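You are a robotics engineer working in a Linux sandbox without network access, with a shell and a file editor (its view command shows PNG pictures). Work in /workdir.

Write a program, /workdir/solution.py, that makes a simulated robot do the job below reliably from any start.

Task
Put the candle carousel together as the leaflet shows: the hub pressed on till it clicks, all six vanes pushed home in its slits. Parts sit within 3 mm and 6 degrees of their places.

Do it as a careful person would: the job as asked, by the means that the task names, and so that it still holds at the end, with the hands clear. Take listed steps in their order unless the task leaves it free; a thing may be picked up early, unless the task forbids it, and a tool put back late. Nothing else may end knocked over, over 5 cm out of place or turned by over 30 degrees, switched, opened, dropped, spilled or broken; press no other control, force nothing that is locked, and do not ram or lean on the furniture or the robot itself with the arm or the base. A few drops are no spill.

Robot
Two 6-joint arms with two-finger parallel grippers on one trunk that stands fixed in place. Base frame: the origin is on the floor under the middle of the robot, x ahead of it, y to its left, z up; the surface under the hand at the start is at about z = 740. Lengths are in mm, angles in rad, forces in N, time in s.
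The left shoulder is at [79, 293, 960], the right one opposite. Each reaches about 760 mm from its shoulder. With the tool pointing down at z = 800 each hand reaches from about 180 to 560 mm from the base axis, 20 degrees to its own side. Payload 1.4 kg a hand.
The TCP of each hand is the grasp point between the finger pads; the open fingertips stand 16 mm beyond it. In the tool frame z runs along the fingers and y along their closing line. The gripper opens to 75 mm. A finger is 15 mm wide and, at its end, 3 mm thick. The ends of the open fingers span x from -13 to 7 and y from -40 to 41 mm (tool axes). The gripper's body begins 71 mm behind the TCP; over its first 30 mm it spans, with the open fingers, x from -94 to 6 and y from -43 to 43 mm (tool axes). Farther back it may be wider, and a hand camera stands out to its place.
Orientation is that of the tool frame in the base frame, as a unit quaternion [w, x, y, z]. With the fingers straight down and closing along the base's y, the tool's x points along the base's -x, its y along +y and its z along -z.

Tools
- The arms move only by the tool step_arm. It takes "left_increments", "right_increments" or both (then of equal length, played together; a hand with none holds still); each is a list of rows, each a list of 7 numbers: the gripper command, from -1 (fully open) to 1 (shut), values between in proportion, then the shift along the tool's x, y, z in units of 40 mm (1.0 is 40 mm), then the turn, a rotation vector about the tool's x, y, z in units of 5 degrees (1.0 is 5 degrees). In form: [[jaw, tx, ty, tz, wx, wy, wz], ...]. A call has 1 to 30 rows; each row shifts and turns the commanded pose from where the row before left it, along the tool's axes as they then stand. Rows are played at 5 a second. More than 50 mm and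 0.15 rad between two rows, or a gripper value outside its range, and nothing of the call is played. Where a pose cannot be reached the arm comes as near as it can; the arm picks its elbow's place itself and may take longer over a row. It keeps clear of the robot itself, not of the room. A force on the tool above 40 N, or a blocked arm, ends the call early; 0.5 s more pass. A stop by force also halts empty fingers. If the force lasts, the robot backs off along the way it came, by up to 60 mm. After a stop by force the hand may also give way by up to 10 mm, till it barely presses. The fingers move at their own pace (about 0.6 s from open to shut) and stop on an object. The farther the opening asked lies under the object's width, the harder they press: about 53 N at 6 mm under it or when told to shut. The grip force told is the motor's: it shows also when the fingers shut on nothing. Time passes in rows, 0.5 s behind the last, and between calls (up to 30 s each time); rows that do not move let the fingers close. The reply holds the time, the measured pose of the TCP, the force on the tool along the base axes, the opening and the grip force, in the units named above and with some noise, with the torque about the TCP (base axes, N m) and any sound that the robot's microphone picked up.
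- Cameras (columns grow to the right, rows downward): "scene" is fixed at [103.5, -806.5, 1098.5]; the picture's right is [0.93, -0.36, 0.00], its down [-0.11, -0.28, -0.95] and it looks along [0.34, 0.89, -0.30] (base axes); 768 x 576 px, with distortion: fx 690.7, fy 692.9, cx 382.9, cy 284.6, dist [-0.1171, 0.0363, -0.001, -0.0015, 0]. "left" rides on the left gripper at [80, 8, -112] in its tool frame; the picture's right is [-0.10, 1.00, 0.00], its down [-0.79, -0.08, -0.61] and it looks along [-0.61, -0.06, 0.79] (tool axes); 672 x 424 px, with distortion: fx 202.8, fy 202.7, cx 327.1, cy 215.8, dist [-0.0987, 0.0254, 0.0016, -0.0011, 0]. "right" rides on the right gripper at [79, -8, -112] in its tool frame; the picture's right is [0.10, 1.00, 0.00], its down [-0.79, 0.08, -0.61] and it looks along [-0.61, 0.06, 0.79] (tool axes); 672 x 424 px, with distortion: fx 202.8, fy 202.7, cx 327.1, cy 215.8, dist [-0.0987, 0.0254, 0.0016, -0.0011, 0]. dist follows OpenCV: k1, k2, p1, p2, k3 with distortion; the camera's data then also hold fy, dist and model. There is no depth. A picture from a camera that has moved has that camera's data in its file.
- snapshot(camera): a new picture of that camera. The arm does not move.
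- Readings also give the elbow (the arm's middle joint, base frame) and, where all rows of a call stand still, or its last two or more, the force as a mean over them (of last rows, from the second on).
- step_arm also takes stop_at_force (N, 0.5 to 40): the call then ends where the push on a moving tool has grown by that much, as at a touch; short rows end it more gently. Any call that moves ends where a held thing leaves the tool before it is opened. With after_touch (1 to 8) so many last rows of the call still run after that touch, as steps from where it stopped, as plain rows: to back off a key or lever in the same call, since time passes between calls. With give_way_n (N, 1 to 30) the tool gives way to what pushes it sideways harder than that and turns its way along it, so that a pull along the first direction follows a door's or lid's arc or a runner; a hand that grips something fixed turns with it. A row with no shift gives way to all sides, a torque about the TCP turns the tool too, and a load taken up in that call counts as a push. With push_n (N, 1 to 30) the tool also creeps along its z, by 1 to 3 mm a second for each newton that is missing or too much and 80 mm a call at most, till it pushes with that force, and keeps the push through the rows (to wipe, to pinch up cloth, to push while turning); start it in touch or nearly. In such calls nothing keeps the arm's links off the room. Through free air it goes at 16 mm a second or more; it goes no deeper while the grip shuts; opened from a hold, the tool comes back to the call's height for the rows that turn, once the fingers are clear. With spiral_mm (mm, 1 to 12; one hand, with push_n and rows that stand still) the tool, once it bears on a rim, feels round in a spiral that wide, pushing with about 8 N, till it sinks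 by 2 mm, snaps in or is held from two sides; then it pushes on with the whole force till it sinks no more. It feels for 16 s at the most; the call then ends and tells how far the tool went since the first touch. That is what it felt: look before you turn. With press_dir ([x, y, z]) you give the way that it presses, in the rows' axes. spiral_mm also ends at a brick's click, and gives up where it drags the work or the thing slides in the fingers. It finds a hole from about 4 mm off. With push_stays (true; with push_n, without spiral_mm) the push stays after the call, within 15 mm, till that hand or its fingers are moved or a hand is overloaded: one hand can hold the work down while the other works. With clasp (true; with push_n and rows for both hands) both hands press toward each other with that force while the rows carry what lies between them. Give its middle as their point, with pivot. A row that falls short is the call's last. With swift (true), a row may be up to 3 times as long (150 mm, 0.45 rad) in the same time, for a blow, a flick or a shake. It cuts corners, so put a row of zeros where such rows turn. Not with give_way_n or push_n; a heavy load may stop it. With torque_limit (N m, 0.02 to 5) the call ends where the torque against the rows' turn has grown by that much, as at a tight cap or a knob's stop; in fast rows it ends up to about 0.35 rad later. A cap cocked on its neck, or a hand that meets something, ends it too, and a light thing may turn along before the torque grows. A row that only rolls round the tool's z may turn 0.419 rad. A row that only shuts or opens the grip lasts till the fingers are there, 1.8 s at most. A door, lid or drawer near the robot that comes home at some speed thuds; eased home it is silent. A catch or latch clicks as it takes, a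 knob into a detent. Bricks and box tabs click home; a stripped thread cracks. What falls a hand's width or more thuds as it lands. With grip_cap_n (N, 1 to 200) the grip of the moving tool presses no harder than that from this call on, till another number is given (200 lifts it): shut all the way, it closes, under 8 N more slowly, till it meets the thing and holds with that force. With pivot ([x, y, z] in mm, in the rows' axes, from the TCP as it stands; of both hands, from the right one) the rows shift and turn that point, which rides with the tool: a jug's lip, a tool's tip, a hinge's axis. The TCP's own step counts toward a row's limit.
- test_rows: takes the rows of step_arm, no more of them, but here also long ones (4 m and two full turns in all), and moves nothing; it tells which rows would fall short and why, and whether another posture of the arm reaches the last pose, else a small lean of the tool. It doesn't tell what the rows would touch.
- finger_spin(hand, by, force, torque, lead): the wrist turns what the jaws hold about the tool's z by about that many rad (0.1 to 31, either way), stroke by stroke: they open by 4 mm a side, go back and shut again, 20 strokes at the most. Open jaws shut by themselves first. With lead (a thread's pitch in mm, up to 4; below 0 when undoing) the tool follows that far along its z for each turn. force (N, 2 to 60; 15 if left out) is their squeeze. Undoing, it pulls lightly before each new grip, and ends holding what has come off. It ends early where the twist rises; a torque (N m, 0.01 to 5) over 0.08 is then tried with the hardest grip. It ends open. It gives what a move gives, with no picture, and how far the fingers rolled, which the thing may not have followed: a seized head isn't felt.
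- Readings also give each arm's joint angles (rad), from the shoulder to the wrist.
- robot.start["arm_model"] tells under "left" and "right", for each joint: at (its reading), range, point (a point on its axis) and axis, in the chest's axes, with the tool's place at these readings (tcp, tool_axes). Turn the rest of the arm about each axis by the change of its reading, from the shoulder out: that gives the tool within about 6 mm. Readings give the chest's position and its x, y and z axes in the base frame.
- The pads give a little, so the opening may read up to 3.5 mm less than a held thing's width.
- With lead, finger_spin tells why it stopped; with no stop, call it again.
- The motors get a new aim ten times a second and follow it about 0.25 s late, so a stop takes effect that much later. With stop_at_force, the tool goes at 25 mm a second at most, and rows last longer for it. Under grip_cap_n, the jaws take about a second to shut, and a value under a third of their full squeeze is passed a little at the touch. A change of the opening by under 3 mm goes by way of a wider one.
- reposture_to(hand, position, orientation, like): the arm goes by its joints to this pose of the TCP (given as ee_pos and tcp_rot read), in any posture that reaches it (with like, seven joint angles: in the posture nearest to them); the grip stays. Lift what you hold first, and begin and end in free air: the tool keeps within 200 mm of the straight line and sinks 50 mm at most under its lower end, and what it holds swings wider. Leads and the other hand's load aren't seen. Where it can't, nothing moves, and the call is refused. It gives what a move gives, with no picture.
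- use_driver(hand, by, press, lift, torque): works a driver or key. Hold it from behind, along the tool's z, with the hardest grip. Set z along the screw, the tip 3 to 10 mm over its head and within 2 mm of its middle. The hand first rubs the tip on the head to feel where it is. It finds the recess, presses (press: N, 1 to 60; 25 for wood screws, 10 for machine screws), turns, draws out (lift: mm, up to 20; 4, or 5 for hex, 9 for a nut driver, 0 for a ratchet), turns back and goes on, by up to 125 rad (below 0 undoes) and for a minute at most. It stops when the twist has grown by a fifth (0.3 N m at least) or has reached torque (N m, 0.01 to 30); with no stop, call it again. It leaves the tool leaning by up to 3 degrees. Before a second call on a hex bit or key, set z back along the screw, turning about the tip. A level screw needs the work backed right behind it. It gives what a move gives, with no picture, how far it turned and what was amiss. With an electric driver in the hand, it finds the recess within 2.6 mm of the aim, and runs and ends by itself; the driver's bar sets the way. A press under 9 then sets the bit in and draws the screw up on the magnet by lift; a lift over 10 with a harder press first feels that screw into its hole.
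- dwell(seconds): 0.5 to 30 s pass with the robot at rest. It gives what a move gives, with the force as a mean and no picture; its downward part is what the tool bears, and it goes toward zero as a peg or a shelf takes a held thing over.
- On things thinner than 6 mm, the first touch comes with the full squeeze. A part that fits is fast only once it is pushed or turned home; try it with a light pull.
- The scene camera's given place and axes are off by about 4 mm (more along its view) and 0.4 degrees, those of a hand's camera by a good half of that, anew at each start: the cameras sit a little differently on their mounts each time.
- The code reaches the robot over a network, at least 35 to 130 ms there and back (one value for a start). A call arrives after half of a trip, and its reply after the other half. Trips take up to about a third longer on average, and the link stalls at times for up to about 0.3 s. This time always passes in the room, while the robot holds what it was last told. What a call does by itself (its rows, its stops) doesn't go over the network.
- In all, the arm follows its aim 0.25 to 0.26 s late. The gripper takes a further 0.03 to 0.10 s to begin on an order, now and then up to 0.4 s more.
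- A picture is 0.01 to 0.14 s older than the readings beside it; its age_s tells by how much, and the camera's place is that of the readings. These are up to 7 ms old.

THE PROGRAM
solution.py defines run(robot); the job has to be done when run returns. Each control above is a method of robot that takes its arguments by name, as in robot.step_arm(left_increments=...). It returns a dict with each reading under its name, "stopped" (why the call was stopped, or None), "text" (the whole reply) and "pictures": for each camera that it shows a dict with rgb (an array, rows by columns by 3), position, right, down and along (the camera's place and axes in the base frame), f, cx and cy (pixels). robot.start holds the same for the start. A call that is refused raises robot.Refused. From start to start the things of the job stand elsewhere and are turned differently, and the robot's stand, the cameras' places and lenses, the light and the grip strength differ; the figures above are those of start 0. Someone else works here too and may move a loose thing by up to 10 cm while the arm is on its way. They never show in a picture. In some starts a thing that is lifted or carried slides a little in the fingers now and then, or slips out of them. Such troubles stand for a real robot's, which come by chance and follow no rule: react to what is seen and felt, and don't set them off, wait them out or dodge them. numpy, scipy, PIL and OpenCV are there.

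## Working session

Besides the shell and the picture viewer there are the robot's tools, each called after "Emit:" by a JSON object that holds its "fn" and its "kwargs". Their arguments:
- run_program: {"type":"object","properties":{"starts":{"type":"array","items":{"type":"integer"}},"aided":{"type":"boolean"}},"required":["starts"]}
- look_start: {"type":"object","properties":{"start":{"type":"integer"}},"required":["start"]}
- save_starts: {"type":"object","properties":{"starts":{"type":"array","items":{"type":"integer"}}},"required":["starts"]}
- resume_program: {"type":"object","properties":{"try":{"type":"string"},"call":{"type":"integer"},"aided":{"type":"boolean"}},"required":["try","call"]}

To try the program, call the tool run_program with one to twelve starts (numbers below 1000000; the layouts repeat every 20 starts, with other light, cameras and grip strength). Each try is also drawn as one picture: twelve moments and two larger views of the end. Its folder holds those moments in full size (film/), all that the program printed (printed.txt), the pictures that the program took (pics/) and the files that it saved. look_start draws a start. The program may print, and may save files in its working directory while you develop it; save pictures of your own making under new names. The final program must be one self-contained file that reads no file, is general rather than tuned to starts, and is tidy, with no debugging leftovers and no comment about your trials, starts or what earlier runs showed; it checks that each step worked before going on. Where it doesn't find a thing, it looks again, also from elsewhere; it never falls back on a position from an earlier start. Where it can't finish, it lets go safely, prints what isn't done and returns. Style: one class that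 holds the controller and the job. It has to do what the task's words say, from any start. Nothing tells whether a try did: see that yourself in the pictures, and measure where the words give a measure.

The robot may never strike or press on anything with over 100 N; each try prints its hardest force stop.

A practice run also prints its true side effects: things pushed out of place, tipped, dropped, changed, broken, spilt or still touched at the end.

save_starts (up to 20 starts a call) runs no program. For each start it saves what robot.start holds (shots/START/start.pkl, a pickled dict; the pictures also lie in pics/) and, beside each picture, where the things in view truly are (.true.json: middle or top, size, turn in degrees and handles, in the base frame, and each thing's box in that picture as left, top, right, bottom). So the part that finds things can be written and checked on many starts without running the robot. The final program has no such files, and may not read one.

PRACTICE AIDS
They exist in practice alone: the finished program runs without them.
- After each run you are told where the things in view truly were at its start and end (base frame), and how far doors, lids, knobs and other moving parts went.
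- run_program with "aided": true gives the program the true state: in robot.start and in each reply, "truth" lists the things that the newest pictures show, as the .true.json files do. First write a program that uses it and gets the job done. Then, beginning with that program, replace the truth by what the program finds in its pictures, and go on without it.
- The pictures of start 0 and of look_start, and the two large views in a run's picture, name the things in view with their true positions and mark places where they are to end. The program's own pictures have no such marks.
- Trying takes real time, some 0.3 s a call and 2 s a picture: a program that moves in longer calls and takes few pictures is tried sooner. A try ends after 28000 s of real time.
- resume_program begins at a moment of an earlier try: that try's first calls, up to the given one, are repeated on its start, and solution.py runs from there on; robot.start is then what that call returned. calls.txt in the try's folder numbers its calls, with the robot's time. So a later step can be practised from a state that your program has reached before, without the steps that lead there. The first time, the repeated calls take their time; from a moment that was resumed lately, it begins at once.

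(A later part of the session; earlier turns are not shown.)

```bash
cd /workdir; cat src/3_kit.py src/5_move.py
```

```text
# The kit

SIDES = ('left', 'right')
OPPOSITE = dict(left='right', right='left')
HOLDERS = ('base', 'block', 'rest')
VANES = [f'vane {k + 1}' for k in range(6)]
PARTS = ['spindle', 'arch', 'candle 1', 'candle 2', 'hub', *VANES, 'finial']
FRAMES = [*HOLDERS, *PARTS] + [side + piece for side in SIDES for piece in (' shift', ' joints', '', ' camera')]
SPAN = {name: slice(6 * i, 6 * i + 6) for i, name in enumerate(FRAMES)}
UNITS = np.repeat([1, np.pi / 180], 3)

WANDER = np.array([1.5, 1.5, 1.5, .3, .3, .3])           # the tool's error that joint offsets don't explain
SLIDING = np.array([2, .3, 2, .5, 2, .5])                # how a part may shift in the fingers, in the tool's axes
STIFFNESS = np.array([300, 400, 300, 15, 17, 10]) * 1e3  # of the joints, N mm per rad
MATCH = .46                                              # the share of its edges that shows a thing to be there
STROKE = (.5, 1)
LAST_BEARING = -90                                       # where the last vane is left pointing
PARKING = dict(left=aim((270, 340, 1030), 0, 15), right=aim((270, -340, 1030), 0, 15))

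# (cost, stance) of a hand beside a vane's tip and under its lower edge.
TIP_STANCES = [(abs(stance[1]) / 40, stance) for stance in product((-1, 1), (-20, 0, 20), (10, 25, 40, 55))]
EDGE_STANCES = [(slant / 150 + abs(lean) / 300, (sign, tilt, slant, lean)) for sign in (-1, 1) for lean in range(-75, 76, 15)
                for tilt, slant in ((45, 15), (50, 40), (55, 65), (55, 90), (60, 110))]

# Where each part lies in its holder.
HOMES = {'spindle': ('block', -40, 15, 6), 'arch': ('block', 0, 95, 10), 'candle 1': ('block', -60, -85, 8),
         'candle 2': ('block', -3, -85, 8), 'hub': ('block', 50, 0, 22), 'finial': ('block', 55, -85, 14),
         **{name: ('rest', (-56.4, 51.6)[k // 3], 63.5 * (k % 3 - 1), 22) for k, name in enumerate(VANES)}}


def part_kind(colour, lying, holds, seats, depth, side='left', stored=np.eye(4), play=(.7, .7, .2, 2, 2, 0), turns=24,
              gates=(), force=6, droop=np.eye(4), deep=16):
    """How a kind of part is handled.

    lying: its poses on a flat surface; holds: (tool pose on it, width, cost); seats: (frame, its pose there);
    depth: how far its foot goes into the seat; side: the hand for it; stored, play: how, and how loosely, it lies in
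    its holder; turns: in how many turns about its z it is the same; gates: where it is threaded before its foot goes
    in (how far out it is then, and at what height on it); force: the hardest push it may need; droop: how it sinks
    in its seat; deep: how far the fingertips reach past a hold where there is room.
    """
    holds = [(T @ at(0, 0, reach - 16), width, cost + (deep - reach) / 3)
             for T, width, cost in holds for reach in {deep, 6, 3, 1}]
    gates = [*gates, (depth, 0)]
    return SimpleNamespace(colour=colour, lying=lying, holds=sorted(holds, key=lambda hold: hold[2]), seats=seats,
                           depth=depth, side=side, stored=stored, play=play, gates=gates, entry=gates[0][0],
                           turns=[rz(360 * k / turns) for k in range(turns)], force=force, droop=droop)


KINDS = dict(
    spindle=part_kind(
        WHITE, [at(0, 0, 33.5) @ ry(101.5) @ at(0, 0, -22) @ rz(spin) for spin in (0, 60)],
        [(aim((0, 0, z), 0, lean), 5, (z + lean - 150) / 200)
         for z, lean in ((130, 20), (130, 30), (130, 40), (150, 20), (150, 30), (150, 45), (130, 60))],
        [('base', at(0, 0, 7))], depth=14, play=(.5, .5, .2, 1.2, 1.2, 3)),
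    arch=part_kind(
        WOOD, [at(0, 0, 7.5) @ rx(88.5) @ at(0, 0, -85)],
        [(aim((x, 0, z), 90, lean), 16, .4) for x in (-50, 50) for z, lean in ((58, 62), (63, 65), (68, 68))]
        + [(aim((0, 0, 138), 0, lean) @ at(0, 0, 4), 18, 0) for lean in (-20, 0, 20, 40)]
        + [(aim((-x, 0, z), 0, lean) @ at(0, 0, 5), 11.6, .2) for x, z, lean in ((40, 117, 35), (50, 80, 30))],
        [('base', at(0, 0, 10))], depth=11, play=(.7, .7, .2, 1.5, .5, .7), turns=2, gates=[(46, 127)], force=10, deep=7),
    candle=part_kind(
        WHITE, [at(0, 0, 7) @ ry(90) @ at(0, 0, -31)],
        [(aim((0, 0, 46), 0, lean), 14, abs(lean - 40) / 100) for lean in (25, 35, 45, 55)] + [(aim((0, 0, 46), 0, 65), 14, 1)],
        [('base', at(0, y, 22)) for y in (-64.5, 64.5)], depth=13, turns=72),
    hub=part_kind(
        RED, [np.eye(4), at(0, 0, 24) @ ry(90) @ at(0, 0, -12)],
        [(aim((0, 0, 16), 30, lean), 48, lean / 40) for lean in (10, 15, 20, 25, 30, 40)],
        [('spindle', at(0, 0, 164))], depth=12, play=(2, 2, .2, .2, .2, 3), turns=6, force=14, deep=11),
    vane=part_kind(
        WOOD, [at(0, 0, 2) @ FLAT],
        [(inv(FLAT) @ rx(roll) @ aim((x, 0, 0), 180, lean), width, abs(lean - 15) / 40 + abs(roll) / 15 + (16 - x) / 10)
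         for x, width in ((16, 31), (2, 24.5)) for lean in (-10, 0, 8, 15, 22) for roll in (0, 6, 12)],
        [('hub', slit(k) @ at(-12.5, 0, 0) @ ry(90)) for k in range(6)], depth=12.5, side='right', stored=FLAT,
        play=(1.5, 2, .1, .2, .2, 2.5), turns=1, force=4, droop=rx(3.5) @ ry(3.2), deep=11),
    finial=part_kind(
        GREEN, [at(0, 0, 8.2) @ ry(90) @ at(0, 0, -21)],
        [(aim((0, 0, 19.5), 0, lean), 16.5, lean / 100) for lean in (15, 25, 35)]
        + [(aim((0, 0, 19.5), 0, lean), 16.5, 1) for lean in (50, 65)],
        [('hub', at(0, 0, 16))], depth=8, force=4, deep=6))


def kind_of(name):
    return KINDS[name.split()[0]]


class Trouble(Exception):
    """A step has not worked."""


    # Moving

    def rows(self, side, commands):
        """The rows that take an arm's command through joint postures."""
        arm, rows = self.arms[side], []
        T = forward(arm.links, arm.command)[0]
        for q in commands:
            distance, angle = apart(T, forward(arm.links, q)[0])
            for posture in np.linspace(arm.command, q, 2 + int(max(distance / 40, angle / 7)))[1:]:
                U = forward(arm.links, posture)[0]
                step, T = inv(T) @ U, U
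                rows.append(np.r_[arm.jaw, step[:3, 3] / 40, np.degrees(rotvec(step[:3, :3])) / 5].tolist())
            arm.command = q
        return rows

    def send(self, commands, rest):
        """Commands one arm or both through their joint postures, then lets them stand for some rows."""
        rows = {side: self.rows(side, path) for side, path in commands.items()}
        count = max(map(len, rows.values())) + rest
        for side in rows:
            rows[side] += [[self.arms[side].jaw, 0, 0, 0, 0, 0, 0]] * (count - len(rows[side]))
        for i in range(0, count, 30):
            reply = self.robot.step_arm(**{side + '_increments': rows[side][i:i + 30] for side in rows})
            self.now.update(reply)
            self.clicked |= self.arched() and any(word in str(reply.get('heard')) for word in ('snap', 'click'))
            for side in rows:
                q = np.array(reply[side + '_joint angles'])[JOINTS]
                tool, points, axes = forward(self.arms[side].links, q)
                q += np.linalg.pinv(cross(axes, tool[:3, 3] - points).T) @ (reply[side + '_ee_pos'] - tool[:3, 3])
                self.read_joints(side, q)
            if reply['stopped'] or 'out of reach' in reply['text']:
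                for arm in map(self.arms.get, rows):
                    arm.command, arm.stopped_at = arm.q, reply['time_s']
                raise Trouble(f'a move was stopped: {reply["stopped"] or "out of reach"}')

    def drive(self, side, path, load=None):
        """Leads an arm along postures, aiming past each by what weight and friction keep it short.

        A move through free air (no load) teaches that amount. A load is a further bend of the joints.
        """
        arm = self.arms[side]
        self.send({side: [q + arm.sag + (0 if load is None else load) for q in path]}, 1)
        if load is None:
            for _ in range(3):
                if np.abs(path[-1] - arm.q).max() > .015:
                    self.send({side: []}, 3)
            arm.sag = arm.sag + .6 * np.clip(path[-1] - arm.q, -.012, .012)

    def posture(self, side, T, seed=None):
        """The readings at which the tool truly stands at a pose, or None."""
        links, offsets = self.arms[side].links, self.mean[SPAN[side + ' joints']]
        flange = inv(self.error(side + ' shift')) @ T @ inv(self.error(side))
        q = inverse(links, flange, links.rest if seed is None else seed + offsets)
        return None if q is None else q - offsets

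    def leeway(self, side, q):
        """How far an arm is from its limits, as read and in truth; a large error also shortens its reach."""
        links, shift = self.arms[side].links, length(self.mean[SPAN[side + ' shift']][:3])
        return -1 if q is None else min(slack(links, q), slack(links, q + self.mean[SPAN[side + ' joints']]),
                                        q[2] - .45 - shift / 110)

    def follow(self, side, poses, load=None):
        """Moves the tool through poses, one in each row."""
        path = [self.arms[side].q]
        for T in poses:
            path.append(self.posture(side, T, path[-1]))
            if self.leeway(side, path[-1]) < min(0, self.leeway(side, path[0]) - .03):
                raise Trouble(f'the {side} hand cannot reach that far')
        self.drive(side, path[1:], load)

    def glide(self, side, T, pace=8, load=None):
        """Moves the tool along a straight line, by the pace in each row."""
        start = self.where(side)
        distance, angle = apart(start, T)
        shares = np.linspace(0, 1, 2 + int(max(distance / pace, angle / 3)))[1:]
        self.follow(side, [between(start, T, share) for share in shares], load)

    def steer(self, side, T, within, point=(0, 0, 0), way=None):
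        """Brings the tool to a pose, till a point in its frame is close to where it should be, chiefly across a way."""
        way, start, sag = T[:3, 2] if way is None else way, self.where(side), self.arms[side].sag
        for attempt in range(6):
            self.glide(side, T, 6)
            miss = apply(self.where(side), point) - apply(T, point)
            if length(miss - .6 * (miss @ way) * way) < within:
                return
            if attempt and length(miss) > 6:
                self.arms[side].sag = sag
                self.glide(side, start, 6)
                raise Trouble(f'something is in the way of the {side} hand')

    def ease(self, goals, rows):
        """Moves both tools together by a short way, each to a pose at which it pushes with a force."""
        commands = {}
        for side, (T, force) in goals.items():
            arm, q = self.arms[side], self.posture(side, T, self.arms[side].q)
            if q is None:
                raise Trouble(f'the {side} hand cannot reach that far')
            commands[side] = np.linspace(arm.command, q + arm.sag + self.bend(side, force, T[:3, 3]), rows + 1)[1:]
        self.send(commands, 0)

    def bend(self, side, force, point):
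        """How far the joints yield when the arm pushes with a force at a point."""
        _, points, axes = forward(self.arms[side].links, self.arms[side].q + self.mean[SPAN[side + ' joints']])
        return cross(axes, point - apply(self.error(side + ' shift'), points)) @ force / STIFFNESS

    def set_opening(self, side, opening, rows=3):
        jaw = float(np.clip(1 - opening / 37.5, -1, 1))
        if abs(jaw - self.arms[side].jaw) > .01:
            self.arms[side].jaw = jaw
            self.send({side: []}, rows)

    def held(self, side):
        return next((name for name in PARTS if self.tree[name][0] == side), None)

    def obstacles(self, side, *but):
        return [body for body in self.bodies() if body.frame not in (side, side + ' arm', self.held(side), *but)]

    def clearance(self, side, q, opening, obstacles, load=None, limit=25):
        """How near an arm, and a part that it carries, comes to the obstacles at a posture."""
        own = self.limbs(side, q, opening)[:-1]
        if load:
            own.append(self.body(load, own[2].T @ self.tree[load][1] @ self.error(load)))
        return gap(own, obstacles, limit)

    def route(self, side, goal):
        """The postures by which an arm gets to a goal and keeps clear, drawn back and raised at either end if need be."""
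        arm, obstacles, load = self.arms[side], self.obstacles(side), self.held(side)
        opening = self.now[side + '_opening']
        ends = [(forward(arm.links, q)[0], self.clearance(side, q, opening, obstacles, load)) for q in (arm.q, goal)]
        if ends[1][1] < 0:
            return None

        def steps(a, b):
            distance, angle = apart(forward(arm.links, a)[0], forward(arm.links, b)[0])
            rows = int(np.ceil(max(distance / 22, angle / 4.5, np.abs(b - a).max() / .08) - 1e-6))
            shares = np.linspace(0, 1, rows + 2 if rows else 1)[1:, None]
            return list(a + (b - a) * shares ** 2 * (3 - 2 * shares))

        @cache
        def margin(a, b):
            least = 0
            for q in steps(np.array(a), np.array(b)):
                T = forward(arm.links, q)[0]
                wanted = min(22, *(room - 2 + .15 * apart(T, end)[0] for end, room in ends))
                least = min(least, self.clearance(side, q, opening, obstacles, load, wanted) - wanted)
                if least < -max(1, .6 * wanted):
                    return -np.inf
            return least

        def ways_out(q):
            backs = [inverse(arm.links, forward(arm.links, q)[0] @ at(0, 0, -back), q) for back in (0, 25, 60)]
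            return [(up + .1 * i, [back, back - up * np.eye(6)[1]]) for i, back in enumerate(backs)
                    for up in (0, .12, .25, .45) if i == 0 or self.leeway(side, back) > 0]

        options = [(a + b + len(middle) / 2, [arm.q, *first, *middle, *last[::-1], goal]) for (a, first), (b, last), middle
                   in product(ways_out(arm.q), ways_out(goal), ([], [self.posture(side, PARKING[side])]))]
        best = np.inf, None
        for cost, vias in sorted(options, key=lambda option: option[0]):
            legs = [(tuple(a), tuple(b)) for a, b in zip(vias, vias[1:])]
            for leg in legs[:2] + legs[-2:] + legs[2:-2]:
                cost -= margin(*leg) / 8 if cost < best[0] else 0
            best = min(best, (cost, vias), key=lambda b: b[0])
        return best[1] and [q for a, b in zip(best[1], best[1][1:]) for q in steps(a, b)]

    def travel(self, side, T, opening=None):
        """Takes a hand to a pose by a free way; an empty hand that bars all ways is parked first.

        The fingers take a new opening before they set out, or on arrival where that leaves more room.
        """
        arm, goal, other = self.arms[side], self.posture(side, T), OPPOSITE[side]
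        if self.leeway(side, goal) < 0:
            raise Trouble(f'the {side} hand cannot reach its place')
        if opening is not None:
            things = self.obstacles(side, other, other + ' arm')
            self.set_opening(side, max((opening, 37.5 * (1 - arm.jaw)), key=lambda width: min(
                self.clearance(side, q, width, things, limit=15) for q in (arm.q, goal))))
        path = self.route(side, goal)
        if path is None and T is not PARKING[side] and not self.held(other):
            self.park(other)
            path = self.route(side, goal)
        if path is None:
            raise Trouble(f'the {side} hand has no free way')
        if arm.stopped_at:
            arm.command, arm.sag, arm.stopped_at = arm.q, np.zeros(6), 0
        if path:
            self.drive(side, path)
        if opening is not None:
            self.set_opening(side, opening)

    def park(self, side):
        if apart(self.where(side), PARKING[side])[0] > 30:
            self.travel(side, PARKING[side])

    def make_room(self, side, poses):
        """Parks the other hand if it stands near any of the poses that a hand is to take."""
        other = OPPOSITE[side]
        limbs = self.limbs(other, self.arms[other].q, 75)
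        for T in poses:
            q = self.posture(side, T)
            if q is not None and self.clearance(side, q, 60, limbs, self.held(side), 20) < 20:
                return self.park(other)
```

```bash
cd /workdir; cat src/4_state.py; cat dev/x4.py dev/build.py dev/hooks.py
```

```text
class Carousel:
    """The controller and the job."""

    def __init__(self, robot):
        self.robot, self.now, self.rng = robot, dict(robot.start), np.random.default_rng(0)
        self.forms = {name: shape(pieces, grain) for shapes, grain in ((kit_shapes(), 5), (robot_shapes(), 8))
                      for name, pieces in shapes.items()}
        self.room = [placed(shape(pieces, 300), np.eye(4), name) for name, pieces in room_shapes().items()]
        self.tree, self.mean, self.cov = {}, np.zeros(6 * len(FRAMES)), np.zeros((6 * len(FRAMES),) * 2)
        self.arms, self.seats, self.origins = {}, {}, {}
        self.done, self.missed, self.clicked = dict.fromkeys(PARTS, False), set(), False
        for side in SIDES:
            self.add_arm(side)
        for name, (holder, *point) in HOMES.items():
            kind = kind_of(name)
            self.hang(name, holder, at(*point) @ kind.stored, kind.play, inv(kind.stored))

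    def add_arm(self, side):
        """An arm truly stands at its readings plus unknown joint offsets, shifted so as to be right mid-table."""
        links = arm_links(self.now['arm_model'][side], np.array([0, 0, 960.]))
        self.arms[side] = SimpleNamespace(links=links, q=links.rest, command=links.rest, sag=np.zeros(6),
                                          jaw=-1., stopped_at=0)
        self.hang(side + ' shift', None, np.eye(4), (4, 4, 4, 0, 0, 0))
        self.hang(side + ' joints', side + ' shift', None, np.zeros(6))
        self.hang(side, side + ' joints', np.eye(4), WANDER)
        self.hang(side + ' camera', side, inv(links.tool) @ camera_pose(self.now['pictures'][side]),
                  (2, 2, 2, .25, .25, .25))
        _, points, axes = forward(links, links.rest)
        effect = np.zeros((len(self.mean), 6))
        effect[SPAN[side + ' joints']] = np.eye(6)
        effect[SPAN[side + ' shift']][:3] = -cross(axes, links.tool[:3, 3] - [0, 0, 80] - points).T
        self.cov += effect * np.radians([.7, 1, 1.2, 4, 3, 2]) ** 2 @ effect.T

    # The tree of frames and its filter

    def hang(self, name, parent, local, spread, about=np.eye(4)):
        """Makes a frame the child of another, with a fresh uncertainty."""
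        self.tree[name] = parent, local
        self.mean[SPAN[name]] = self.cov[SPAN[name]] = self.cov[:, SPAN[name]] = 0
        self.doubt(name, spread, about)

    def doubt(self, name, spread, about=np.eye(4)):
        """Adds to a frame's uncertainty: shifts along and turns about the axes of a pose in that frame."""
        effect = twists(about) * UNITS * spread
        self.cov[SPAN[name], SPAN[name]] += effect @ effect.T

    def rock(self, scale):
        """The arch and the rotor lean together, most easily across the arch; the rotor turns and its vanes have play."""
        effect = np.zeros((len(self.mean), 2))
        for name in ('spindle', 'arch'):
            effect[SPAN[name]] = twists(self.where('base', name) @ at(0, 0, 10))[:, 3:5] * np.radians([1.2, .7])
        self.cov += scale ** 2 * effect @ effect.T
        self.doubt('spindle', scale * np.array([.1, .1, .3, .3, .3, 3]))
        self.doubt('arch', scale * np.array([.2, .2, .7, .3, .3, .2]))
        for name in VANES:
            if self.tree[name][0] == 'hub':
                self.doubt(name, scale * np.array([.1, .1, .3, 2.5, 1.5, 2]), at(0, 0, 6))

    def loosen(self, name, scale=1):
        """Allows for the ways in which a thing can have moved unseen."""
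        parent = self.tree[name][0]
        if parent in SIDES:
            self.doubt(name, scale * SLIDING, self.where(parent, name))
        elif name in HOLDERS:
            self.doubt(name, scale * np.array([4, 4, 0, 0, 0, 3]))
        elif self.arched() and parent in ('base', 'spindle') and name in ('spindle', 'arch', 'hub'):
            self.rock(scale)
        else:
            self.doubt(name, scale * np.array([1.3, 1.3, 1.3, 2, 2, 2]))

    def arched(self):
        return self.tree['arch'][0] == self.tree['spindle'][0] == 'base'

    def settle(self, spin=0):
        """The loose arch and the rotor in it fall back nearly upright when nothing pushes them."""
        if self.arched():
            heading = bearing(self.where('spindle', 'base')[:3, 0]) + spin
            self.hang('spindle', 'base', pose(self.seats['spindle'][1][:3, 3]) @ rz(heading), (.2, .2, 0, 0, 0, 0))
            self.hang('arch', *self.seats['arch'], (.2, .2, 0, 0, 0, .2))
            self.rock(1)

    def belief(self):
        return dict(self.tree), self.mean.copy(), self.cov.copy()

    def revert(self, belief):
        self.tree, self.mean, self.cov = dict(belief[0]), belief[1].copy(), belief[2].copy()

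    def lineage(self, name):
        """A frame and those it rides on; a holder that is not yet found ends the list without a None."""
        return [name] + self.lineage(self.tree[name][0]) if name in self.tree else [name]

    def known(self):
        return [name for name in [*HOLDERS, *PARTS] if self.lineage(name)[-1] is None]

    def riders(self, frame):
        return [name for name in self.known() if frame in self.lineage(name)]

    def error(self, name):
        x = self.mean[SPAN[name]]
        return pose(x[:3], turn(x[3:]))

    def chain(self, name):
        """A frame's pose, and the twist that each number of the state gives it."""
        if name is None:
            return np.eye(4), np.zeros((6, len(self.mean)))
        (parent, local), span = self.tree[name], SPAN[name]
        T, effect = self.chain(parent)
        if local is None:
            arm = self.arms[name.split()[0]]
            tool, points, axes = forward(arm.links, arm.q + self.mean[span])
            effect[:, span] = np.c_[cross(apply(T, points), axes), axes].T
            return T @ tool, effect
        effect[:, span] = twists(T @ local @ pose(self.mean[span][:3]))
        return T @ local @ self.error(name), effect

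    def where(self, name, frame=None):
        return inv(self.chain(frame)[0]) @ self.chain(name)[0]

    def limbs(self, side, q, opening):
        """The bodies of an arm at given readings."""
        flange, points, axes = forward(self.arms[side].links, q + self.mean[SPAN[side + ' joints']])
        shift = self.error(side + ' shift')
        tool = shift @ flange @ self.error(side)
        poses = dict(finger=tool @ at(0, opening / 2, 0), thumb=tool @ at(0, -opening / 2, 0), palm=tool, lens=tool)
        for i, name in ((3, 'wrist'), (2, 'forearm'), (1, 'upper')):
            along = unit(points[i + 1] - points[i])
            poses[name] = shift @ pose(points[i], np.transpose([cross(axes[i], along), axes[i], along]))
        balls = dict(palm=guard(self.arms[side].links, q))
        return [placed(self.forms[name], T, side if i < 2 else side + ' arm', balls.get(name))
                for i, (name, T) in enumerate(poses.items())]

    def body(self, name, T):
        return placed(self.forms[name.split()[0]], T, name)

    def bodies(self):
        arms = [limb for side in SIDES for limb in self.limbs(side, self.arms[side].q, self.now[side + '_opening'])]
        return [self.body(name, self.where(name)) for name in self.known()] + self.room + arms

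    def read_joints(self, side, q):
        """Takes new readings; what was learnt of the tool's small error fades as it moves away."""
        arm, span = self.arms[side], SPAN[side]
        distance, angle = apart(forward(arm.links, arm.q)[0], forward(arm.links, q)[0])
        keep = np.exp(-(distance + 2.5 * angle) / 400)
        self.mean[span] *= keep
        self.cov[span] *= keep
        self.cov[:, span] *= keep
        self.doubt(side, WANDER * np.sqrt(1 - keep ** 2))
        arm.q = q

    # Seeing

    def snap(self, side):
        pic, arm = self.robot.snapshot(camera=side)['pictures'][side], self.arms[side]
        q = inverse(arm.links, camera_pose(pic) @ inv(self.tree[side + ' camera'][1]), arm.q)
        self.read_joints(side, arm.q if q is None else q)
        return self.prepare(pic, side)

    @staticmethod
    def prepare(pic, side):
        image = cv2.GaussianBlur(pic['rgb'].astype(np.float32), (0, 0), .6)
        return {**pic, 'camera': side + ' camera', 'image': image, 'shares': classify(image)}

    def image_motion(self, pic, frames, X):
        """How points that ride on frames move in a picture with each number of the state."""
        camera, own = self.chain(pic['camera'])
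        Q = apply(inv(camera), X)
        slope = np.stack([project(pic, Q + 1e-3 * e) - project(pic, Q) for e in np.eye(3)], -1) @ camera[:3, :3].T * 1e3
        slope = np.concatenate([slope, cross(X[:, None], slope)], -1)
        motion = np.zeros((len(X), 2, len(self.mean)))
        for name in set(frames):
            motion[frames == name] = slope[frames == name] @ (self.chain(name)[1] - own)
        return motion

    def edges(self, pic, names):
        """The named frames' edges in a picture, but for those in the deep shade between nearly shut fingers."""
        bodies = self.bodies()
        edge = outline(pic, self.where(pic['camera']), bodies, [i for i, b in enumerate(bodies) if b.frame in names])
        for side in SIDES:
            if self.held(side) and self.now[side + '_opening'] < 25:
                shaded = (np.abs(apply(inv(self.where(side)), edge.X) - [-15, 0, -30]) < [30, 12, 33]).all(1)
                edge = SimpleNamespace(**{key: values[~shaded | (edge.frame == side)] for key, values in vars(edge).items()})
        edge.motion = self.image_motion(pic, edge.frame, edge.X)
        edge.slope = np.einsum('nk,nks->ns', edge.normal, edge.motion)
        edge.doubt = np.sqrt(np.abs(((edge.slope @ self.cov) * edge.slope).sum(1)))
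        return edge

    def fit(self, pic, names):
        """Corrects the state by the named frames' edges. Tells for each how many points show and how they match."""
        prior, edge, identity = self.mean.copy(), self.edges(pic, names), np.eye(len(self.mean))
        if len(edge.X) >= 10 and np.percentile(edge.doubt, 85) > 2.5:
            values, vectors = np.linalg.eigh(self.cov)
            root = vectors * np.sqrt(values.clip(0))
            moves = edge.motion.reshape(-1, len(prior)) @ root
            modes = root @ np.linalg.eigh(moves.T @ moves)[1][:, -7:]
            self.mean += modes @ coarse_match(pic['shares'], edge, edge.motion @ modes, self.rng)
            edge = self.edges(pic, names)
        for last, scales in enumerate(((1, .8, .6, .5, .4), (.35, .25, .15, 0))):
            edge = self.edges(pic, names) if last else edge
            if len(edge.X) < 10:
                self.mean = prior
                return {}
            gates, start = np.minimum(1.3 * edge.doubt, 3), self.mean.copy()
            offsets, weights = steps_across(pic['image'], edge, np.ceil(2.5 * max(1, scales[0] * gates.max())))
            _, which, counts = np.unique(edge.frame, return_inverse=True, return_counts=True)
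            for scale in scales:
                gate, shift = np.maximum(scale * gates, .7), edge.slope @ (self.mean - start)
                odds = weights * np.exp(-.5 * ((offsets - shift[:, None]) / gate[:, None]) ** 2)
                seen = (odds * offsets).sum(1) / (odds.sum(1) + 1e-12)
                match = odds.sum(1) / (odds.sum(1) + .05)
                weighted = edge.slope.T * (match / (2 * gate ** 2 * (1 + counts[which] / 100)))
                after = np.linalg.solve(identity + self.cov @ weighted @ edge.slope, self.cov)
                self.mean = prior + after @ weighted @ (seen + edge.slope @ (start - prior))
        self.cov = (after + after.T) / 2
        telling = edge.sides[:, 0] != edge.sides[:, 1]
        return {name: ((telling & (edge.frame == name)).sum(), match[telling & (edge.frame == name)].mean())
                for name in set(edge.frame[telling])}

    @staticmethod
    def quality(matches):
        counts, scores = np.array([*matches.values(), (20, 0)]).T
        return counts @ scores / counts.sum()

    def study(self, pic):
        """Learns from a picture. Tells how well each thing that should show in it matches."""
        before = self.belief()
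        matches = self.fit(pic, self.known())
        if self.quality(matches) < MATCH:
            first = self.belief()
            self.revert(before)
            self.doubt(pic['camera'].split()[0], 6 * WANDER)
            wider, again = self.belief(), self.fit(pic, self.known())
            if self.quality(again) > self.quality(matches) + .2:
                before, matches = wider, again
            else:
                self.revert(first)
        scores = {name: score for name, (count, score) in matches.items() if count >= 15}
        if min(scores.values(), default=1) < MATCH:
            self.revert(before)
            self.fit(pic, [name for name in self.known() if scores.get(name, 1) >= MATCH])
        return scores

    def look(self, side, *needed):
        """Looks with a hand's camera. A needed thing that matches badly is sought close by."""
        pic = self.snap(side)
        scores = self.study(pic)
        for name in needed:
            if scores.get(name, 1) < MATCH + .1:
                before = self.belief()
                self.loosen(name, 3)
                riders = self.riders('spindle' if self.tree[name][0] == 'spindle' else name)
                score = self.fit(pic, riders).get(name, (0, 0))[1]
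                if score > max(scores[name] + .2, MATCH + .1):
                    scores[name] = score
                else:
                    self.revert(before)
                if scores[name] < MATCH - .1 and name != self.held(OPPOSITE[side]):
                    self.done[name] = False
                    self.missed.add(name)
                    raise Trouble(f'the {name} is not where it was')
        return scores

    def find(self, pic, name):
        """Searches a whole picture for a holder with all that it carries."""
        before, best = self.belief(), (.65, None)
        self.hang(name, None, at(0, 0, TABLE_TOP), np.zeros(6))
        group, eye = [self.body(rider, self.where(rider)) for rider in self.riders(name)], np.array([0, 0, 9000.])
        size = np.abs(group[0].form.skin).max(0) + 14
        rays = unit(np.c_[self.rng.uniform(-size, size, (6000, 3))[:, :2], np.full(6000, TABLE_TOP)] - eye)
        hit = cast(group, eye, rays)
        materials = np.where(hit.body < 0, TABLE, hit.material)
        probes = eye + rays * np.minimum(hit.depth, (TABLE_TOP - eye[2]) / rays[:, 2])[:, None]
        some = np.concatenate([np.flatnonzero(materials == m)[:int(1.5 * (materials == m).sum() ** .5)]
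                               for m in set(materials)])
        x, y, heading = scan(pic, self.where(pic['camera']), pic['shares'], probes[some], materials[some], self.rng)[0]
        for flip in (0, 90, 180, 270):
            self.revert(before)
            self.hang(name, None, at(x, y, TABLE_TOP) @ rz(heading + flip), (100, 100, 0, 0, 0, 30))
            corners = apply(self.where(name), box(-60, 60, -60, 60, 20, 20))
            pins = self.image_motion(pic, np.array([name] * 8), corners).reshape(16, -1)
            self.cov -= self.cov @ pins.T @ np.linalg.solve(pins @ self.cov @ pins.T + 150 * np.eye(16), pins @ self.cov)
            best = max(best, (self.quality(self.fit(pic, self.riders(name))), self.belief()), key=lambda b: b[0])
        self.revert(best[1] or before)
        return best[1] is not None

    def find_part(self, pic, name):
        """Searches a picture for a part that has fallen: a patch of its colour where the known things have none."""
        kind, camera, before, best = kind_of(name), self.where(pic['camera']), self.belief(), (.68, None)
        self.hang(name, 'astray', np.eye(4), np.zeros(6))
        shares, rays = pic['shares'][kind.colour, ::2, ::2], sight_lines(pic, 2) @ camera[:3, :3].T
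        hit = cast(self.bodies(), camera[:3, 3], rays)
        points, astray = camera[:3, 3] + rays * hit.depth[:, None], self.belief()
        explained = cv2.dilate(np.isin(hit.material, (kind.colour, HAND)).reshape(shares.shape).astype(np.uint8), None)
        near = (np.abs(points - [420, 0, 755]) < [220, 560, 25]).all(1).reshape(shares.shape)
        patches = cv2.connectedComponents(((shares > .5) & near & (explained == 0)).astype(np.uint8))[1].ravel()
        areas = np.bincount(patches, (patches > 0) * (2 * hit.depth / pic['f']) ** 2)
        for patch, lying, heading in product(np.argsort(-areas)[:3], kind.lying, range(0, 360, 30)):
            if areas[patch] > 60:
                self.revert(astray)
                spot = np.median(points[patches == patch], 0)
                self.hang(name, None, at(*spot) @ rz(heading) @ lying, (9, 9, 3, 4, 4, 12), inv(lying))
                count, score = self.fit(pic, [name]).get(name, (0, 0))
                best = max(best, (score * count / (count + 3), self.belief()), key=lambda b: b[0])
        self.revert(best[1] or before)
        return best[1] is not None

    def find_heading(self, pic):
        """Searches a picture for the way in which the rotor has turned."""
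        before, best = self.belief(), (0, self.belief())
        for spin in range(0, 360, 20):
            self.revert(before)
            self.settle(spin)
            self.doubt('spindle', (0, 0, 0, 0, 0, 7))
            merit = self.quality(self.fit(pic, self.riders('spindle'))) + .03 * np.cos(np.radians(spin))
            best = max(best, (merit, self.belief()), key=lambda b: b[0])
        self.revert(best[1])

LIMIT = 3000
VARIANTS = [(.4, 1), (1, 1), (1.2,), (.2, .6, 1), (.6, 1.3), (.4, 1, 1)]
def attempt(c, f):
    try: f()
    except Trouble as e:
        try: c.recover()
        except Trouble: pass
def flicks(c, k):
    global STROKE
    STROKE = VARIANTS[k % 6]
    for n in sorted(VANES, key=lambda n: abs(wrap(bearing(c.outward(n)) + 60)))[:3]: attempt(c, lambda: c.level(n))
def script(c):
    k = int(10 * sum(c.robot.start['left_ee_pos']))
    leave = c.leave; c.leave = lambda: None
    plain = c.assemble
    def assemble(name):
        if name == 'finial' and not getattr(c, 'tried', 0): c.tried = 1; flicks(c, k)
        if name in VANES and 'finial' in c.seats: c.done[name] = True; return
        return plain(name)
    c.assemble = assemble
    c.work()
    for i in (1, 2, 3):
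        if len(c.seats) == 12 and time.time() - c.t0 < 1500: flicks(c, k + i)
    attempt(c, c.inspect); leave()
    c.send({'left': []}, 90); c.say('  at end', c.vanes())
import glob,sys,os
# build.py [script.py]  -> solution.py ; with a script: dev build with hooks
src=''.join(open(f).read() for f in sorted(glob.glob('/workdir/src/*.py')))
open('/workdir/dev/sol.py','w').write(src)
if len(sys.argv)>1:
    if sys.argv[1]=='lib': sys.exit()
    src+=open('/workdir/dev/watchdog.py').read()+open('/workdir/dev/hooks.py').read()
    for a in sys.argv[1:]: src+='\n'+(open(a).read() if os.path.exists(a) else a)+'\n'
open('/workdir/solution.py','w').write(src)


import pickle, time, base64, zlib, traceback, os
np.set_printoptions(precision=1, suppress=True, linewidth=220)
HALF = dict(base=18, spindle=88, arch=74, finial=19, candle=32, vane=41.5, hub=12, block=11, rest=10)
STATE = None; LIMIT = 1500; OVER = True
def short(n): return n[:2] + (n[-1] if ' ' in n else '')
def six(T): return np.r_[T[:3, 3], np.degrees(rotvec(T[:3, :3]))]
_init = Trouble.__init__
def _told(self, *a):
    _init(self, *a)
    if DEV: DEV[0].say('  TROUBLE', *a)
Trouble.__init__ = _told; DEV = []
class Wrap:
    def __init__(s, robot, dev): s.r, s.d, s.start, s.Refused = robot, dev, robot.start, getattr(robot, 'Refused', Exception)
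    def step_arm(s, **k):
        s.d.calls += 1; r = s.r.step_arm(**k)
        notes = [l for l in r['text'].split('\n') if l.split(':')[0] not in r or l.startswith('heard') or 'reach' in l]
        if notes or r['stopped']: s.d.say('   NOTE', r['stopped'] or '', notes)
        return r
    def snapshot(s, **k):
        s.d.calls += 1; r = s.r.snapshot(**k); s.d.truth = r.get('truth') or []; return r
class Dev(Carousel):
    KEEP = ('tree', 'mean', 'cov', 'arms', 'seats', 'clicks', 'calls')
    def __init__(s, robot):
        s.calls = 0; s.truth = []; s.t0 = time.time(); s.logf = open('log.txt', 'w'); s.rec = []; s.pushing = None
        w = Wrap(robot, s); DEV.append(s)
        if STATE:
            st = pickle.loads(zlib.decompress(base64.b64decode(STATE))); now = dict(robot.start); w.start = st.pop('start')
            super().__init__(w); s.__dict__.update(st); s.now.update({k: v for k, v in now.items() if k != 'pictures'})
            s.now.update(st['now'])
        else: super().__init__(w)
        s.start0 = {k: v for k, v in w.start.items() if k != 'pictures'}
        s.start0['pictures'] = {c: {k: v for k, v in p.items() if k != 'rgb'} for c, p in w.start['pictures'].items()}
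    def say(s, *a): print(f"[{s.calls} t{s.now['time_s']:.0f}]", *a, file=s.logf, flush=True)
    def state(s): return {k: v for k, v in s.__dict__.items() if not callable(v) and k not in ('robot', 'forms', 'room', 'logf', 'rec', 't0', 'start0', 'truth', 'now', 'rng')}
    def mark(s, tag):
        st = s.state(); st['start'] = s.start0; st['now'] = {k: v for k, v in s.now.items() if k not in ('pictures', 'truth')}
        pickle.dump(st, open(f'ck_{s.calls:04d}_{tag.replace(" ", "")}.pkl', 'wb')); s.say('=====', tag, f'real {time.time() - s.t0:.0f}')
    def grip(s, name): s.mark('pick ' + name); s.pushing = name; return super().grip(name)
    def insert(s, name): s.mark('place ' + name); s.pushing = name; return super().insert(name)
    def finish(s, name, *a):
        s.mark('finish ' + name); name == 'finial' and s.say('  entered', s.vanes()); super().finish(name, *a)
        s.say('  DONE' if s.done[name] else '  NOTDONE', name, six(inv(s.place_of(s.seats[name])) @ s.where(name)), s.tr())
    def release(s, side):
        if s.pushing == 'finial': s.say('  pushed', s.vanes())
        super().release(side)
        if s.pushing == 'finial': s.say('  released', s.vanes())
    def swing(s, name, home): r = super().swing(name, home); s.say('  swing', s.tr()); return r
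    def squeeze(s, name):
        s.mark('squeeze ' + name); s.pushing = name; s.say('  before', s.vanes()); s.sq = True
        try: super().squeeze(name)
        finally: s.sq = False
        s.say('  after', s.vanes(), '|', s.seen())
    def level(s, name):
        s.mark(f'level {name}'); s.pushing = name; s.say('  before', s.vanes(), STROKE); s.lv = True
        try: super().level(name)
        finally: s.lv = False
        s.say('  after', s.vanes(), '|', s.seen())
    def choose_stances(s, pair, *a):
        t = time.time(); r = super().choose_stances(pair, *a); s.say('  stances', [(x[0][0], x[1][-1], round(bearing(s.outward(x[1]))), x[2]) for x in r], f'{time.time() - t:.0f}s'); return r
    def send(s, commands, rest):
        two = getattr(s, 'lv', False) and len(commands) == 2
        if two: s.say('   l0', s.vanes(), '|', s.seen())
        super().send(commands, rest)
        if two: s.say('   l1', s.vanes())
    def ease(s, goals, rows):
        super().ease(goals, rows); out = ''
        for side, (T, F) in goals.items():
            d = (s.where(side) - T)[:3, 3]; way = unit((T - s.where('hub'))[:3, 3] * [1, 1, 0])
            out += f" {side[0]}[{d @ way:+.1f} {cross(way, d)[2]:+.1f} {d[2]:+.1f}] z{T[2, 3] - s.where('hub')[2, 3]:.1f}"
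        s.say('   sq', s.vanes(), out)
    def vanes(s):
        t = s.now.get('truth') or []; H = [x for x in t if x['name'].endswith('hub')]
        if not H: return ''
        h = H[0]; V = sorted((x for x in t if x['name'].endswith('vane') and x['centre'][2] > 850), key=lambda x: round((x['yaw'] - h['yaw']) / 60) % 6)
        return f"hub{np.array(h['centre']).astype(int)}{h['yaw']:.0f}/{h['tilt']} " + ' '.join(f"{(x['yaw'] - h['yaw'] + 30) % 60 - 30:+.0f}/{np.ptp(x['foot_top_z']):.0f}/{length(np.subtract(x['centre'], h['centre'])[:2]):.0f}" for x in V)
    def seen(s):
        t = s.now.get('truth') or []; H = [x for x in t if x['name'].endswith('hub')]; V = [x for x in t if x['name'].endswith('vane')]; out = []
        for n in VANES:
            if n in s.seats:
                out.append(f"{n[-1]}:" + '%.1f/%.1f/%.1f' % tuple(six(inv(s.place_of(s.seats[n])) @ s.where(n))[2:5]))
                if H and V:
                    x = min(V, key=lambda x: length(x['centre'] - apply(s.where(n), [0, 0, 41.5])))
                    if length(x['centre'] - apply(s.where(n), [0, 0, 41.5])) < 22: out[-1] += f"({(x['yaw'] - H[0]['yaw'] + 30) % 60 - 30:+.0f})"
        return ' '.join(out)
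    def inspect(s):
        s.mark('inspect'); s.say('  before', s.vanes(), '|', s.seen()); super().inspect(); s.say('  after', s.vanes(), '|', s.seen())
        for n in s.seats: s.say('  insp', n, six(inv(s.place_of(s.seats[n])) @ s.where(n)))
    def recover(s): s.mark('recover'); s.say('  RECOVER', s.tr(True)); return super().recover()
    def tr(s, every=False):
        t = s.now.get('truth') or []; H = [np.array(x['centre']) for x in t if x['name'].endswith('hub')]
        return ' '.join(f"{x['name'].split()[-1][:2]}{np.array(x['centre']).astype(int)}{x['yaw']:.0f}/{x['tilt']}".replace('  ', ' ') + (f"r{length((x['centre'] - H[0])[:2]):.1f}" if H and x['name'].endswith('vane') and x['centre'][2] > 800 else '')
                        for x in t if every or x['name'].split()[-1] in ('hub', 'arch', (s.pushing or ' x').split()[0]) and x['centre'][2] > 790)
    def push(s, name, home, *a):
        s.ps = (name, home); s.trace = []
        try: return super().push(name, home, *a)
        finally: s.ps = None; s.say('  push', ' '.join(s.trace), s.tr() if name in VANES else '')
    def watch(s, name, seat):
        r = super().watch(name, seat); s.say('  watch', name, six(inv(s.place_of(seat)) @ s.where(name)), 'hub', s.where('hub', 'base')[:2, 3] if 'hub' in s.seats else '', s.tr() if name in VANES else ''); return r
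    def bend(s, side, force, point): s.lastF = length(force); return super().bend(side, force, point)
    def drive(s, side, path, load=None):
        a = s.arms[side]; q0 = a.q
        try: return super().drive(side, path, load)
        finally:
            s.rec.append(dict(side=side, q0=q0, path=np.array(path), q=a.q, cmd=a.command, load=load, sag=a.sag.copy(), F=s.now[side + '_contact_force'], call=s.calls))
            if getattr(s, 'ps', None):
                n, home = s.ps; d = (inv(home) @ s.where(n))[:3, 3]
                s.trace.append(f"{d[2]:.1f}/{length(d[:2]):.1f}" + (f'@{s.lastF:.0f}' if s.lastF else ''))
    def steer(s, side, T, within, point=(0, 0, 0), *a):
        c = s.calls; super().steer(side, T, within, point, *a)
        s.say('  steer', s.calls - c, apply(s.where(side), point) - apply(T, point), f'{apart(s.where(side), T)[1]:.1f}deg')
    def travel(s, side, goal, *a):
        super().travel(side, goal, *a); T = s.where(side); z = T[:3, 2]
        s.say('  travel', side, T[:3, 3], f'head {bearing(z):.0f} lean {np.degrees(np.arccos(-z[2])):.0f} leeway {s.leeway(side, s.arms[side].q):.2f}')
    def prepare(s, pic, side): return super().prepare(pic, side) if 'rgb' in pic else None
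    def fit(s, pic, names):
        if pic is None: return {}
        m = super().fit(pic, names); s.match = m; s.first = getattr(s, 'first', None) or m; return m
    def find_part(s, pic, name):
        t = time.time(); r = super().find_part(pic, name); s.say('  find_part', name, r, six(s.where(name) @ inv(kind_of(name).lying[0])) if r else '', f'{time.time() - t:.0f}s'); return r
    def choose_grasp(s, name):
        t = time.time(); g, w = super().choose_grasp(name); G = s.where(name) @ g
        s.say('  grasp', name, g[:3, 3], w, f'lean {np.degrees(np.arccos(-G[2, 2])):.0f} {time.time() - t:.0f}s'); return g, w
    def find(s, pic, name, *a):
        r = super().find(pic, name, *a); s.say('  find', name, r, six(s.where(name)) if r else ''); return r
    def study(s, pic):
        s.first = None; before = s.belief(); r = super().study(pic)
        txt = ' '.join(f"{short(n)}:{k}/{v * 100:.0f}" for n, (k, v) in sorted(s.first.items()) if k >= 12)
        s.say('  look', pic['camera'][0], txt, ' '.join('LOST:' + short(n) for n, v in r.items() if v < MATCH), s.rel())
        pickle.dump(dict(pic={k: v for k, v in pic.items() if k not in ('rgb', 'image', 'shares')}, before=before, after=s.belief(), arms=s.arms, truth=s.truth,
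                         now={k: v for k, v in s.now.items() if k not in ('pictures', 'truth', 'text')}), open(f'lk_{s.calls:04d}.pkl', 'wb'))
        return r
    def rel(s):
        n = s.held('left') or s.held('right') or s.pushing
        if not n or n not in s.known() or 'base' not in s.tree: return ''
        k = n.split()[0]; est = apply(s.where(n, 'base'), [0, 0, HALF[k]]); out = f'| {short(n)} {est}'
        B = [t for t in s.truth if t['name'].endswith('base')]; P = [t for t in s.truth if t['name'].endswith(k)]
        if B and P:
            B = inv(at(*B[0]['centre']) @ rz(B[0]['yaw']) @ at(0, 0, -18))
            if (B @ s.where('base'))[0, 0] < 0: B = rz(180) @ B
            t = min(P, key=lambda t: length(apply(B, t['centre']) - est)); out += f" true{apply(B, t['centre']) - est} tilt{t['tilt']}"
        return out
def run(robot):
    off = _watchdog(LIMIT); c = None
    try: c = Dev(robot); script(c)
    except BaseException as e:
        print(traceback.format_exc()[-700:] if not isinstance(e, Trouble) else f'TROUBLE {e}')
        if c: c.say('EXC', repr(e))
    finally:
        off()
        if c: c.mark('end'); pickle.dump(c.rec, open('rec.pkl', 'wb')); print('calls', c.calls, 'sim', c.now['time_s'], 'real', round(time.time() - c.t0))
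```

```bash
cd /workdir; ls runs | tail -12; f=$(ls -d runs/022_start169); ls $f | head -5; grep -n "===== .*arch" $f/log.txt; awk '/===== place arch/{p=1} p{print; n++} n>60{exit}' $f/log.txt | cut -c1-230
```

```text
021_start158
021_start159
022_start160
022_start161
022_start162
022_start163
022_start164
022_start165
022_start166
022_start167
022_start168
022_start169
calls.txt
ck_0000_recover.pkl
ck_0004_pickspindle.pkl
ck_0016_placespindle.pkl
ck_0036_finishspindle.pkl
36:[46 t65] ===== pick arch real 69
44:[60 t87] ===== place arch real 86
143:[233 t267] ===== place arch real 369
242:[402 t442] ===== place arch real 677
342:[595 t652] ===== place arch real 963
407:[707 t759] ===== finish arch real 1115
[60 t87] ===== place arch real 86
[64 t96]   travel left [407.2  74.5 939.6] head -100 lean 34 leeway 0.50
[65 t96]   look l ar:161/82 ba:226/87 re:235/72 sp:98/92 va1:12/92 va2:13/92  | ar [ -3.    5.5 152.7] true[-0.1  0.1  0.3] tilt2
[67 t110]   travel right [325.6 -69.2 977.2] head -44 lean 35 leeway 0.11
[68 t110]   look r ar:270/89 ba:98/90 re:236/71 sp:147/90 va1:28/89 va2:27/90 va3:26/90 va4:18/90 va5:16/89 va6:17/91  | ar [ -2.8   5.2 152.2] true[-0.1 -0.6 -0.2] tilt2
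[69 t111]   steer 1 [ 0.1  1.5 -0.2] 0.8deg
[70 t111]   look l ar:161/81 ba:241/88 re:236/72 sp:104/92 va2:12/89  | ar [ -2.4   2.2 134.9] true[-0.1  0.4  0.1] tilt1
[71 t111]   look r ar:257/88 ba:100/90 re:242/74 sp:149/89 va1:28/90 va2:27/90 va3:26/90 va4:18/90 va5:15/90 va6:17/90  | ar [ -2.3   2.2 134.8] true[-0.2  0.4  0.2] tilt1
[73 t114]   steer 2 [ 0.1  0.3 -0.1] 0.2deg
[83 t124]   push 46.3/1.8 45.3/2.5 43.6/1.6 42.5/1.9 41.0/0.9 39.9/0.9 38.4/2.0 38.5/2.0 36.3/1.4@2 37.6/2.1 
[84 t124]   look l ar:157/80 ba:251/87 re:219/70 sp:105/91  | ar [ -0.5   3.8 121.4] true[-0.2  0.2 -0.4] tilt0
[85 t124]   look r ar:243/89 ba:95/91 re:246/73 sp:151/88 va1:28/90 va2:27/89 va3:26/90 va4:18/90 va5:15/90 va6:17/90  | ar [ -0.8   3.6 121.3] true[ 0.1  0.3 -0.3] tilt0
[85 t124]   watch arch [-0.6  4.1 37.3  0.4 -0.1  0. ] hub  
[87 t127]   steer 2 [ 0.6 -0.6  1. ] 0.2deg
[88 t127]   look l ar:155/79 ba:271/85 re:210/73 sp:131/86  | ar [ -0.3   3.  101.5] true[-0.2 -0.1  0.5] tilt0
[89 t127]   look r ar:207/90 ba:85/91 re:242/74 sp:146/87 va1:28/89 va2:26/90 va3:26/90 va4:17/90 va5:15/90 va6:17/90  | ar [ -0.5   3.  101.5] true[-0.   0.   0.5] tilt0
[90 t128]   steer 1 [ 0.3 -0.3  0.3] 0.2deg
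[95 t133]   push 12.1/0.7 11.9/1.1 11.7/0.9@2 11.4/1.0@4 12.4/1.4 
[96 t133]   look l ar:150/77 ba:269/85 re:213/72 sp:138/89  | ar [-0.1  2.2 96.1] true[-0.4  0.7 -0.1] tilt0
[97 t133]   look r ar:199/91 ba:88/90 re:240/72 sp:144/89 va1:28/90 va2:26/90 va3:26/90 va4:17/90 va5:16/90 va6:17/90  | ar [-0.4  2.2 96. ] true[-0.1  0.8  0. ] tilt0
[97 t133]   watch arch [-0.   2.4 12.   0.2 -0.3  0.3] hub  
[99 t137]   steer 1 [-0.  -0.8 -1.3] 0.4deg
[100 t137]   look l ar:149/80 ba:264/86 re:209/74 sp:133/87  | ar [-0.2  2.  98.9] true[0.8 0.2 0.1] tilt0
[101 t137]   look r ar:203/91 ba:90/88 re:235/71 sp:138/88 va1:28/89 va2:26/89 va3:26/90 va4:17/90 va5:16/90 va6:17/90  | ar [ 0.3  1.9 98.6] true[0.3 0.2 0.4] tilt0
[105 t141]   steer 4 [-0.1 -0.3 -0. ] 0.2deg
[111 t147]   push 12.2/0.5 11.9/0.6 11.6/0.6@2 10.9/0.6@4 10.8/0.4@4 12.3/1.3 
[112 t147]   look l ar:147/79 ba:273/86 re:215/71 sp:133/88  | ar [ 1.3  2.3 96.2] true[ 0.2  1.  -0.2] tilt0
[113 t147]   look r ar:197/90 ba:91/88 re:237/72 sp:137/87 va1:28/90 va2:25/90 va3:26/91 va4:16/90 va5:16/90 va6:17/90  | ar [ 0.8  2.2 96. ] true[0.6 1.1 0. ] tilt0
[113 t147]   watch arch [ 1.2  2.5 12.   0.2 -0.3 -0.1] hub  
[116 t153]   travel left [405.   73.6 935.6] head -99 lean 35 leeway 0.53
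[117 t153]   look l ar:156/81 ba:223/87 re:236/72 sp:117/91 va1:13/92 va2:13/91 va3:12/89  | ar [  1.6   2.2 149.9] true[1.  0.3 0.1] tilt0
[118 t156]   travel right [323.6 -68.4 975.7] head -45 lean 35 leeway 0.11
[119 t156]   look r ar:258/89 ba:92/89 re:240/74 sp:159/72 va1:27/90 va2:26/89 va3:25/89 va4:17/90 va5:18/90 va6:17/89  | ar [  1.7   2.1 150. ] true[ 0.9  0.3 -0. ] tilt0
[121 t158]   steer 2 [-0.5 -0.3  0. ] 0.1deg
[122 t158]   look l ar:156/81 ba:241/87 re:236/72 sp:109/89  | ar [ -0.5   2.6 134.9] true[-0.   0.4  0.1] tilt0
[123 t158]   look r ar:245/87 ba:94/89 re:240/73 sp:159/73 va1:27/90 va2:26/89 va3:25/90 va4:18/90 va5:18/90 va6:17/89  | ar [ -0.7   2.4 134.7] true[0.2 0.6 0.3] tilt0
[124 t160]   steer 1 [-0.1  0.4  0.4] 0.3deg
[130 t166]   push 46.5/2.0 44.0/1.3 42.1/1.9 40.4/1.8 38.5/1.8 36.5/1.4 
[131 t166]   look l ar:162/79 ba:248/86 re:218/71 sp:111/92  | ar [ -2.3   3.3 120.3] true[2.6 0.9 0.7] tilt0
[132 t166]   look r ar:219/88 ba:91/90 re:239/71 sp:145/90 va1:27/90 va2:25/89 va3:25/89 va4:17/90 va5:18/90 va6:18/89  | ar [ -0.5   3.3 120.1] true[0.8 0.8 0.9] tilt0
[132 t166]   watch arch [-0.4  3.7 36.1  0.3 -0.1  0.1] hub  
[133 t168]   steer 1 [ 0.5  0.5 -0.1] 0.2deg
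[134 t168]   look l ar:151/76 ba:272/86 re:206/74 sp:133/89  | ar [ -1.    2.2 100.7] true[ 0.7 -0.3  0.3] tilt0
[135 t168]   look r ar:185/91 ba:88/89 re:242/73 sp:143/90 va1:27/90 va2:26/90 va3:25/89 va4:17/90 va5:18/90 va6:18/89  | ar [ -0.7   2.2 100.6] true[ 0.4 -0.2  0.4] tilt0
[139 t172]   steer 4 [ 0.4 -0.  -0.1] 0.2deg
[144 t177]   push 11.7/1.1 11.4/1.4 11.1/1.3@2 10.7/0.4@4 11.9/0.9 
[145 t177]   look l ar:146/79 ba:265/87 re:217/71 sp:136/89  | ar [-1.7  2.3 95.8] true[1.2 0.7 0.2] tilt0
[146 t177]   look r ar:182/90 ba:86/88 re:241/73 sp:143/88 va1:27/89 va2:25/90 va3:25/90 va4:17/90 va5:18/90 va6:18/89  | ar [-0.8  2.4 95.7] true[0.3 0.6 0.3] tilt0
[146 t177]   watch arch [-0.5  2.6 11.7  0.2 -0.2  0.2] hub  
[148 t180]   steer 1 [-0.3 -0.5 -0.3] 0.2deg
[149 t180]   look l ar:144/80 ba:273/86 re:212/72 sp:132/87  | ar [ -3.5   2.  100.1] true[ 3.2 -0.  -0.1] tilt0
[150 t180]   look r ar:184/90 ba:87/89 re:242/73 sp:141/89 va1:27/89 va2:26/90 va3:25/90 va4:17/91 va5:18/90 va6:18/90  | ar [-0.3  2.  99.5] true[-0.1  0.   0.5] tilt0
[153 t184]   steer 3 [-0.1 -0.1 -0.3] 0.1deg
[158 t189]   push 11.4/0.5 11.2/0.5 10.6/0.8@2 10.0/1.1@4 11.4/1.1 
[159 t189]   look l ar:148/76 ba:275/85 re:217/73 sp:128/89  | ar [ 0.7  2.6 96.1] true[-0.2  0.5 -0.1] tilt0
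[160 t189]   look r ar:188/90 ba:87/88 re:243/73 sp:147/87 va1:27/89 va2:26/89 va3:25/90 va4:17/90 va5:18/90 va6:18/90  | ar [ 0.4  2.6 95.9] true[0.1 0.6 0.1] tilt0
[160 t189]   watch arch [ 0.9  2.6 11.9  0.  -0.4  0. ] hub  
[163 t193]   steer 2 [ 0.6 -0.  -1.4] 0.1deg
[164 t193]   look l ar:135/77 ba:259/86 re:209/72 sp:129/89  | ar [-2.9  2.3 98.4] true[ 2.4  0.6 -0.4] tilt0
[165 t193]   look r ar:185/91 ba:89/88 re:245/74 sp:140/89 va1:27/89 va2:26/90 va3:25/90 va4:17/90 va5:18/90 va6:18/90  | ar [-0.7  2.4 97.8] true[0.2 0.5 0.2] tilt0
[171 t199]   steer 6 [ 0.   0.6 -0.3] 0.2deg
```

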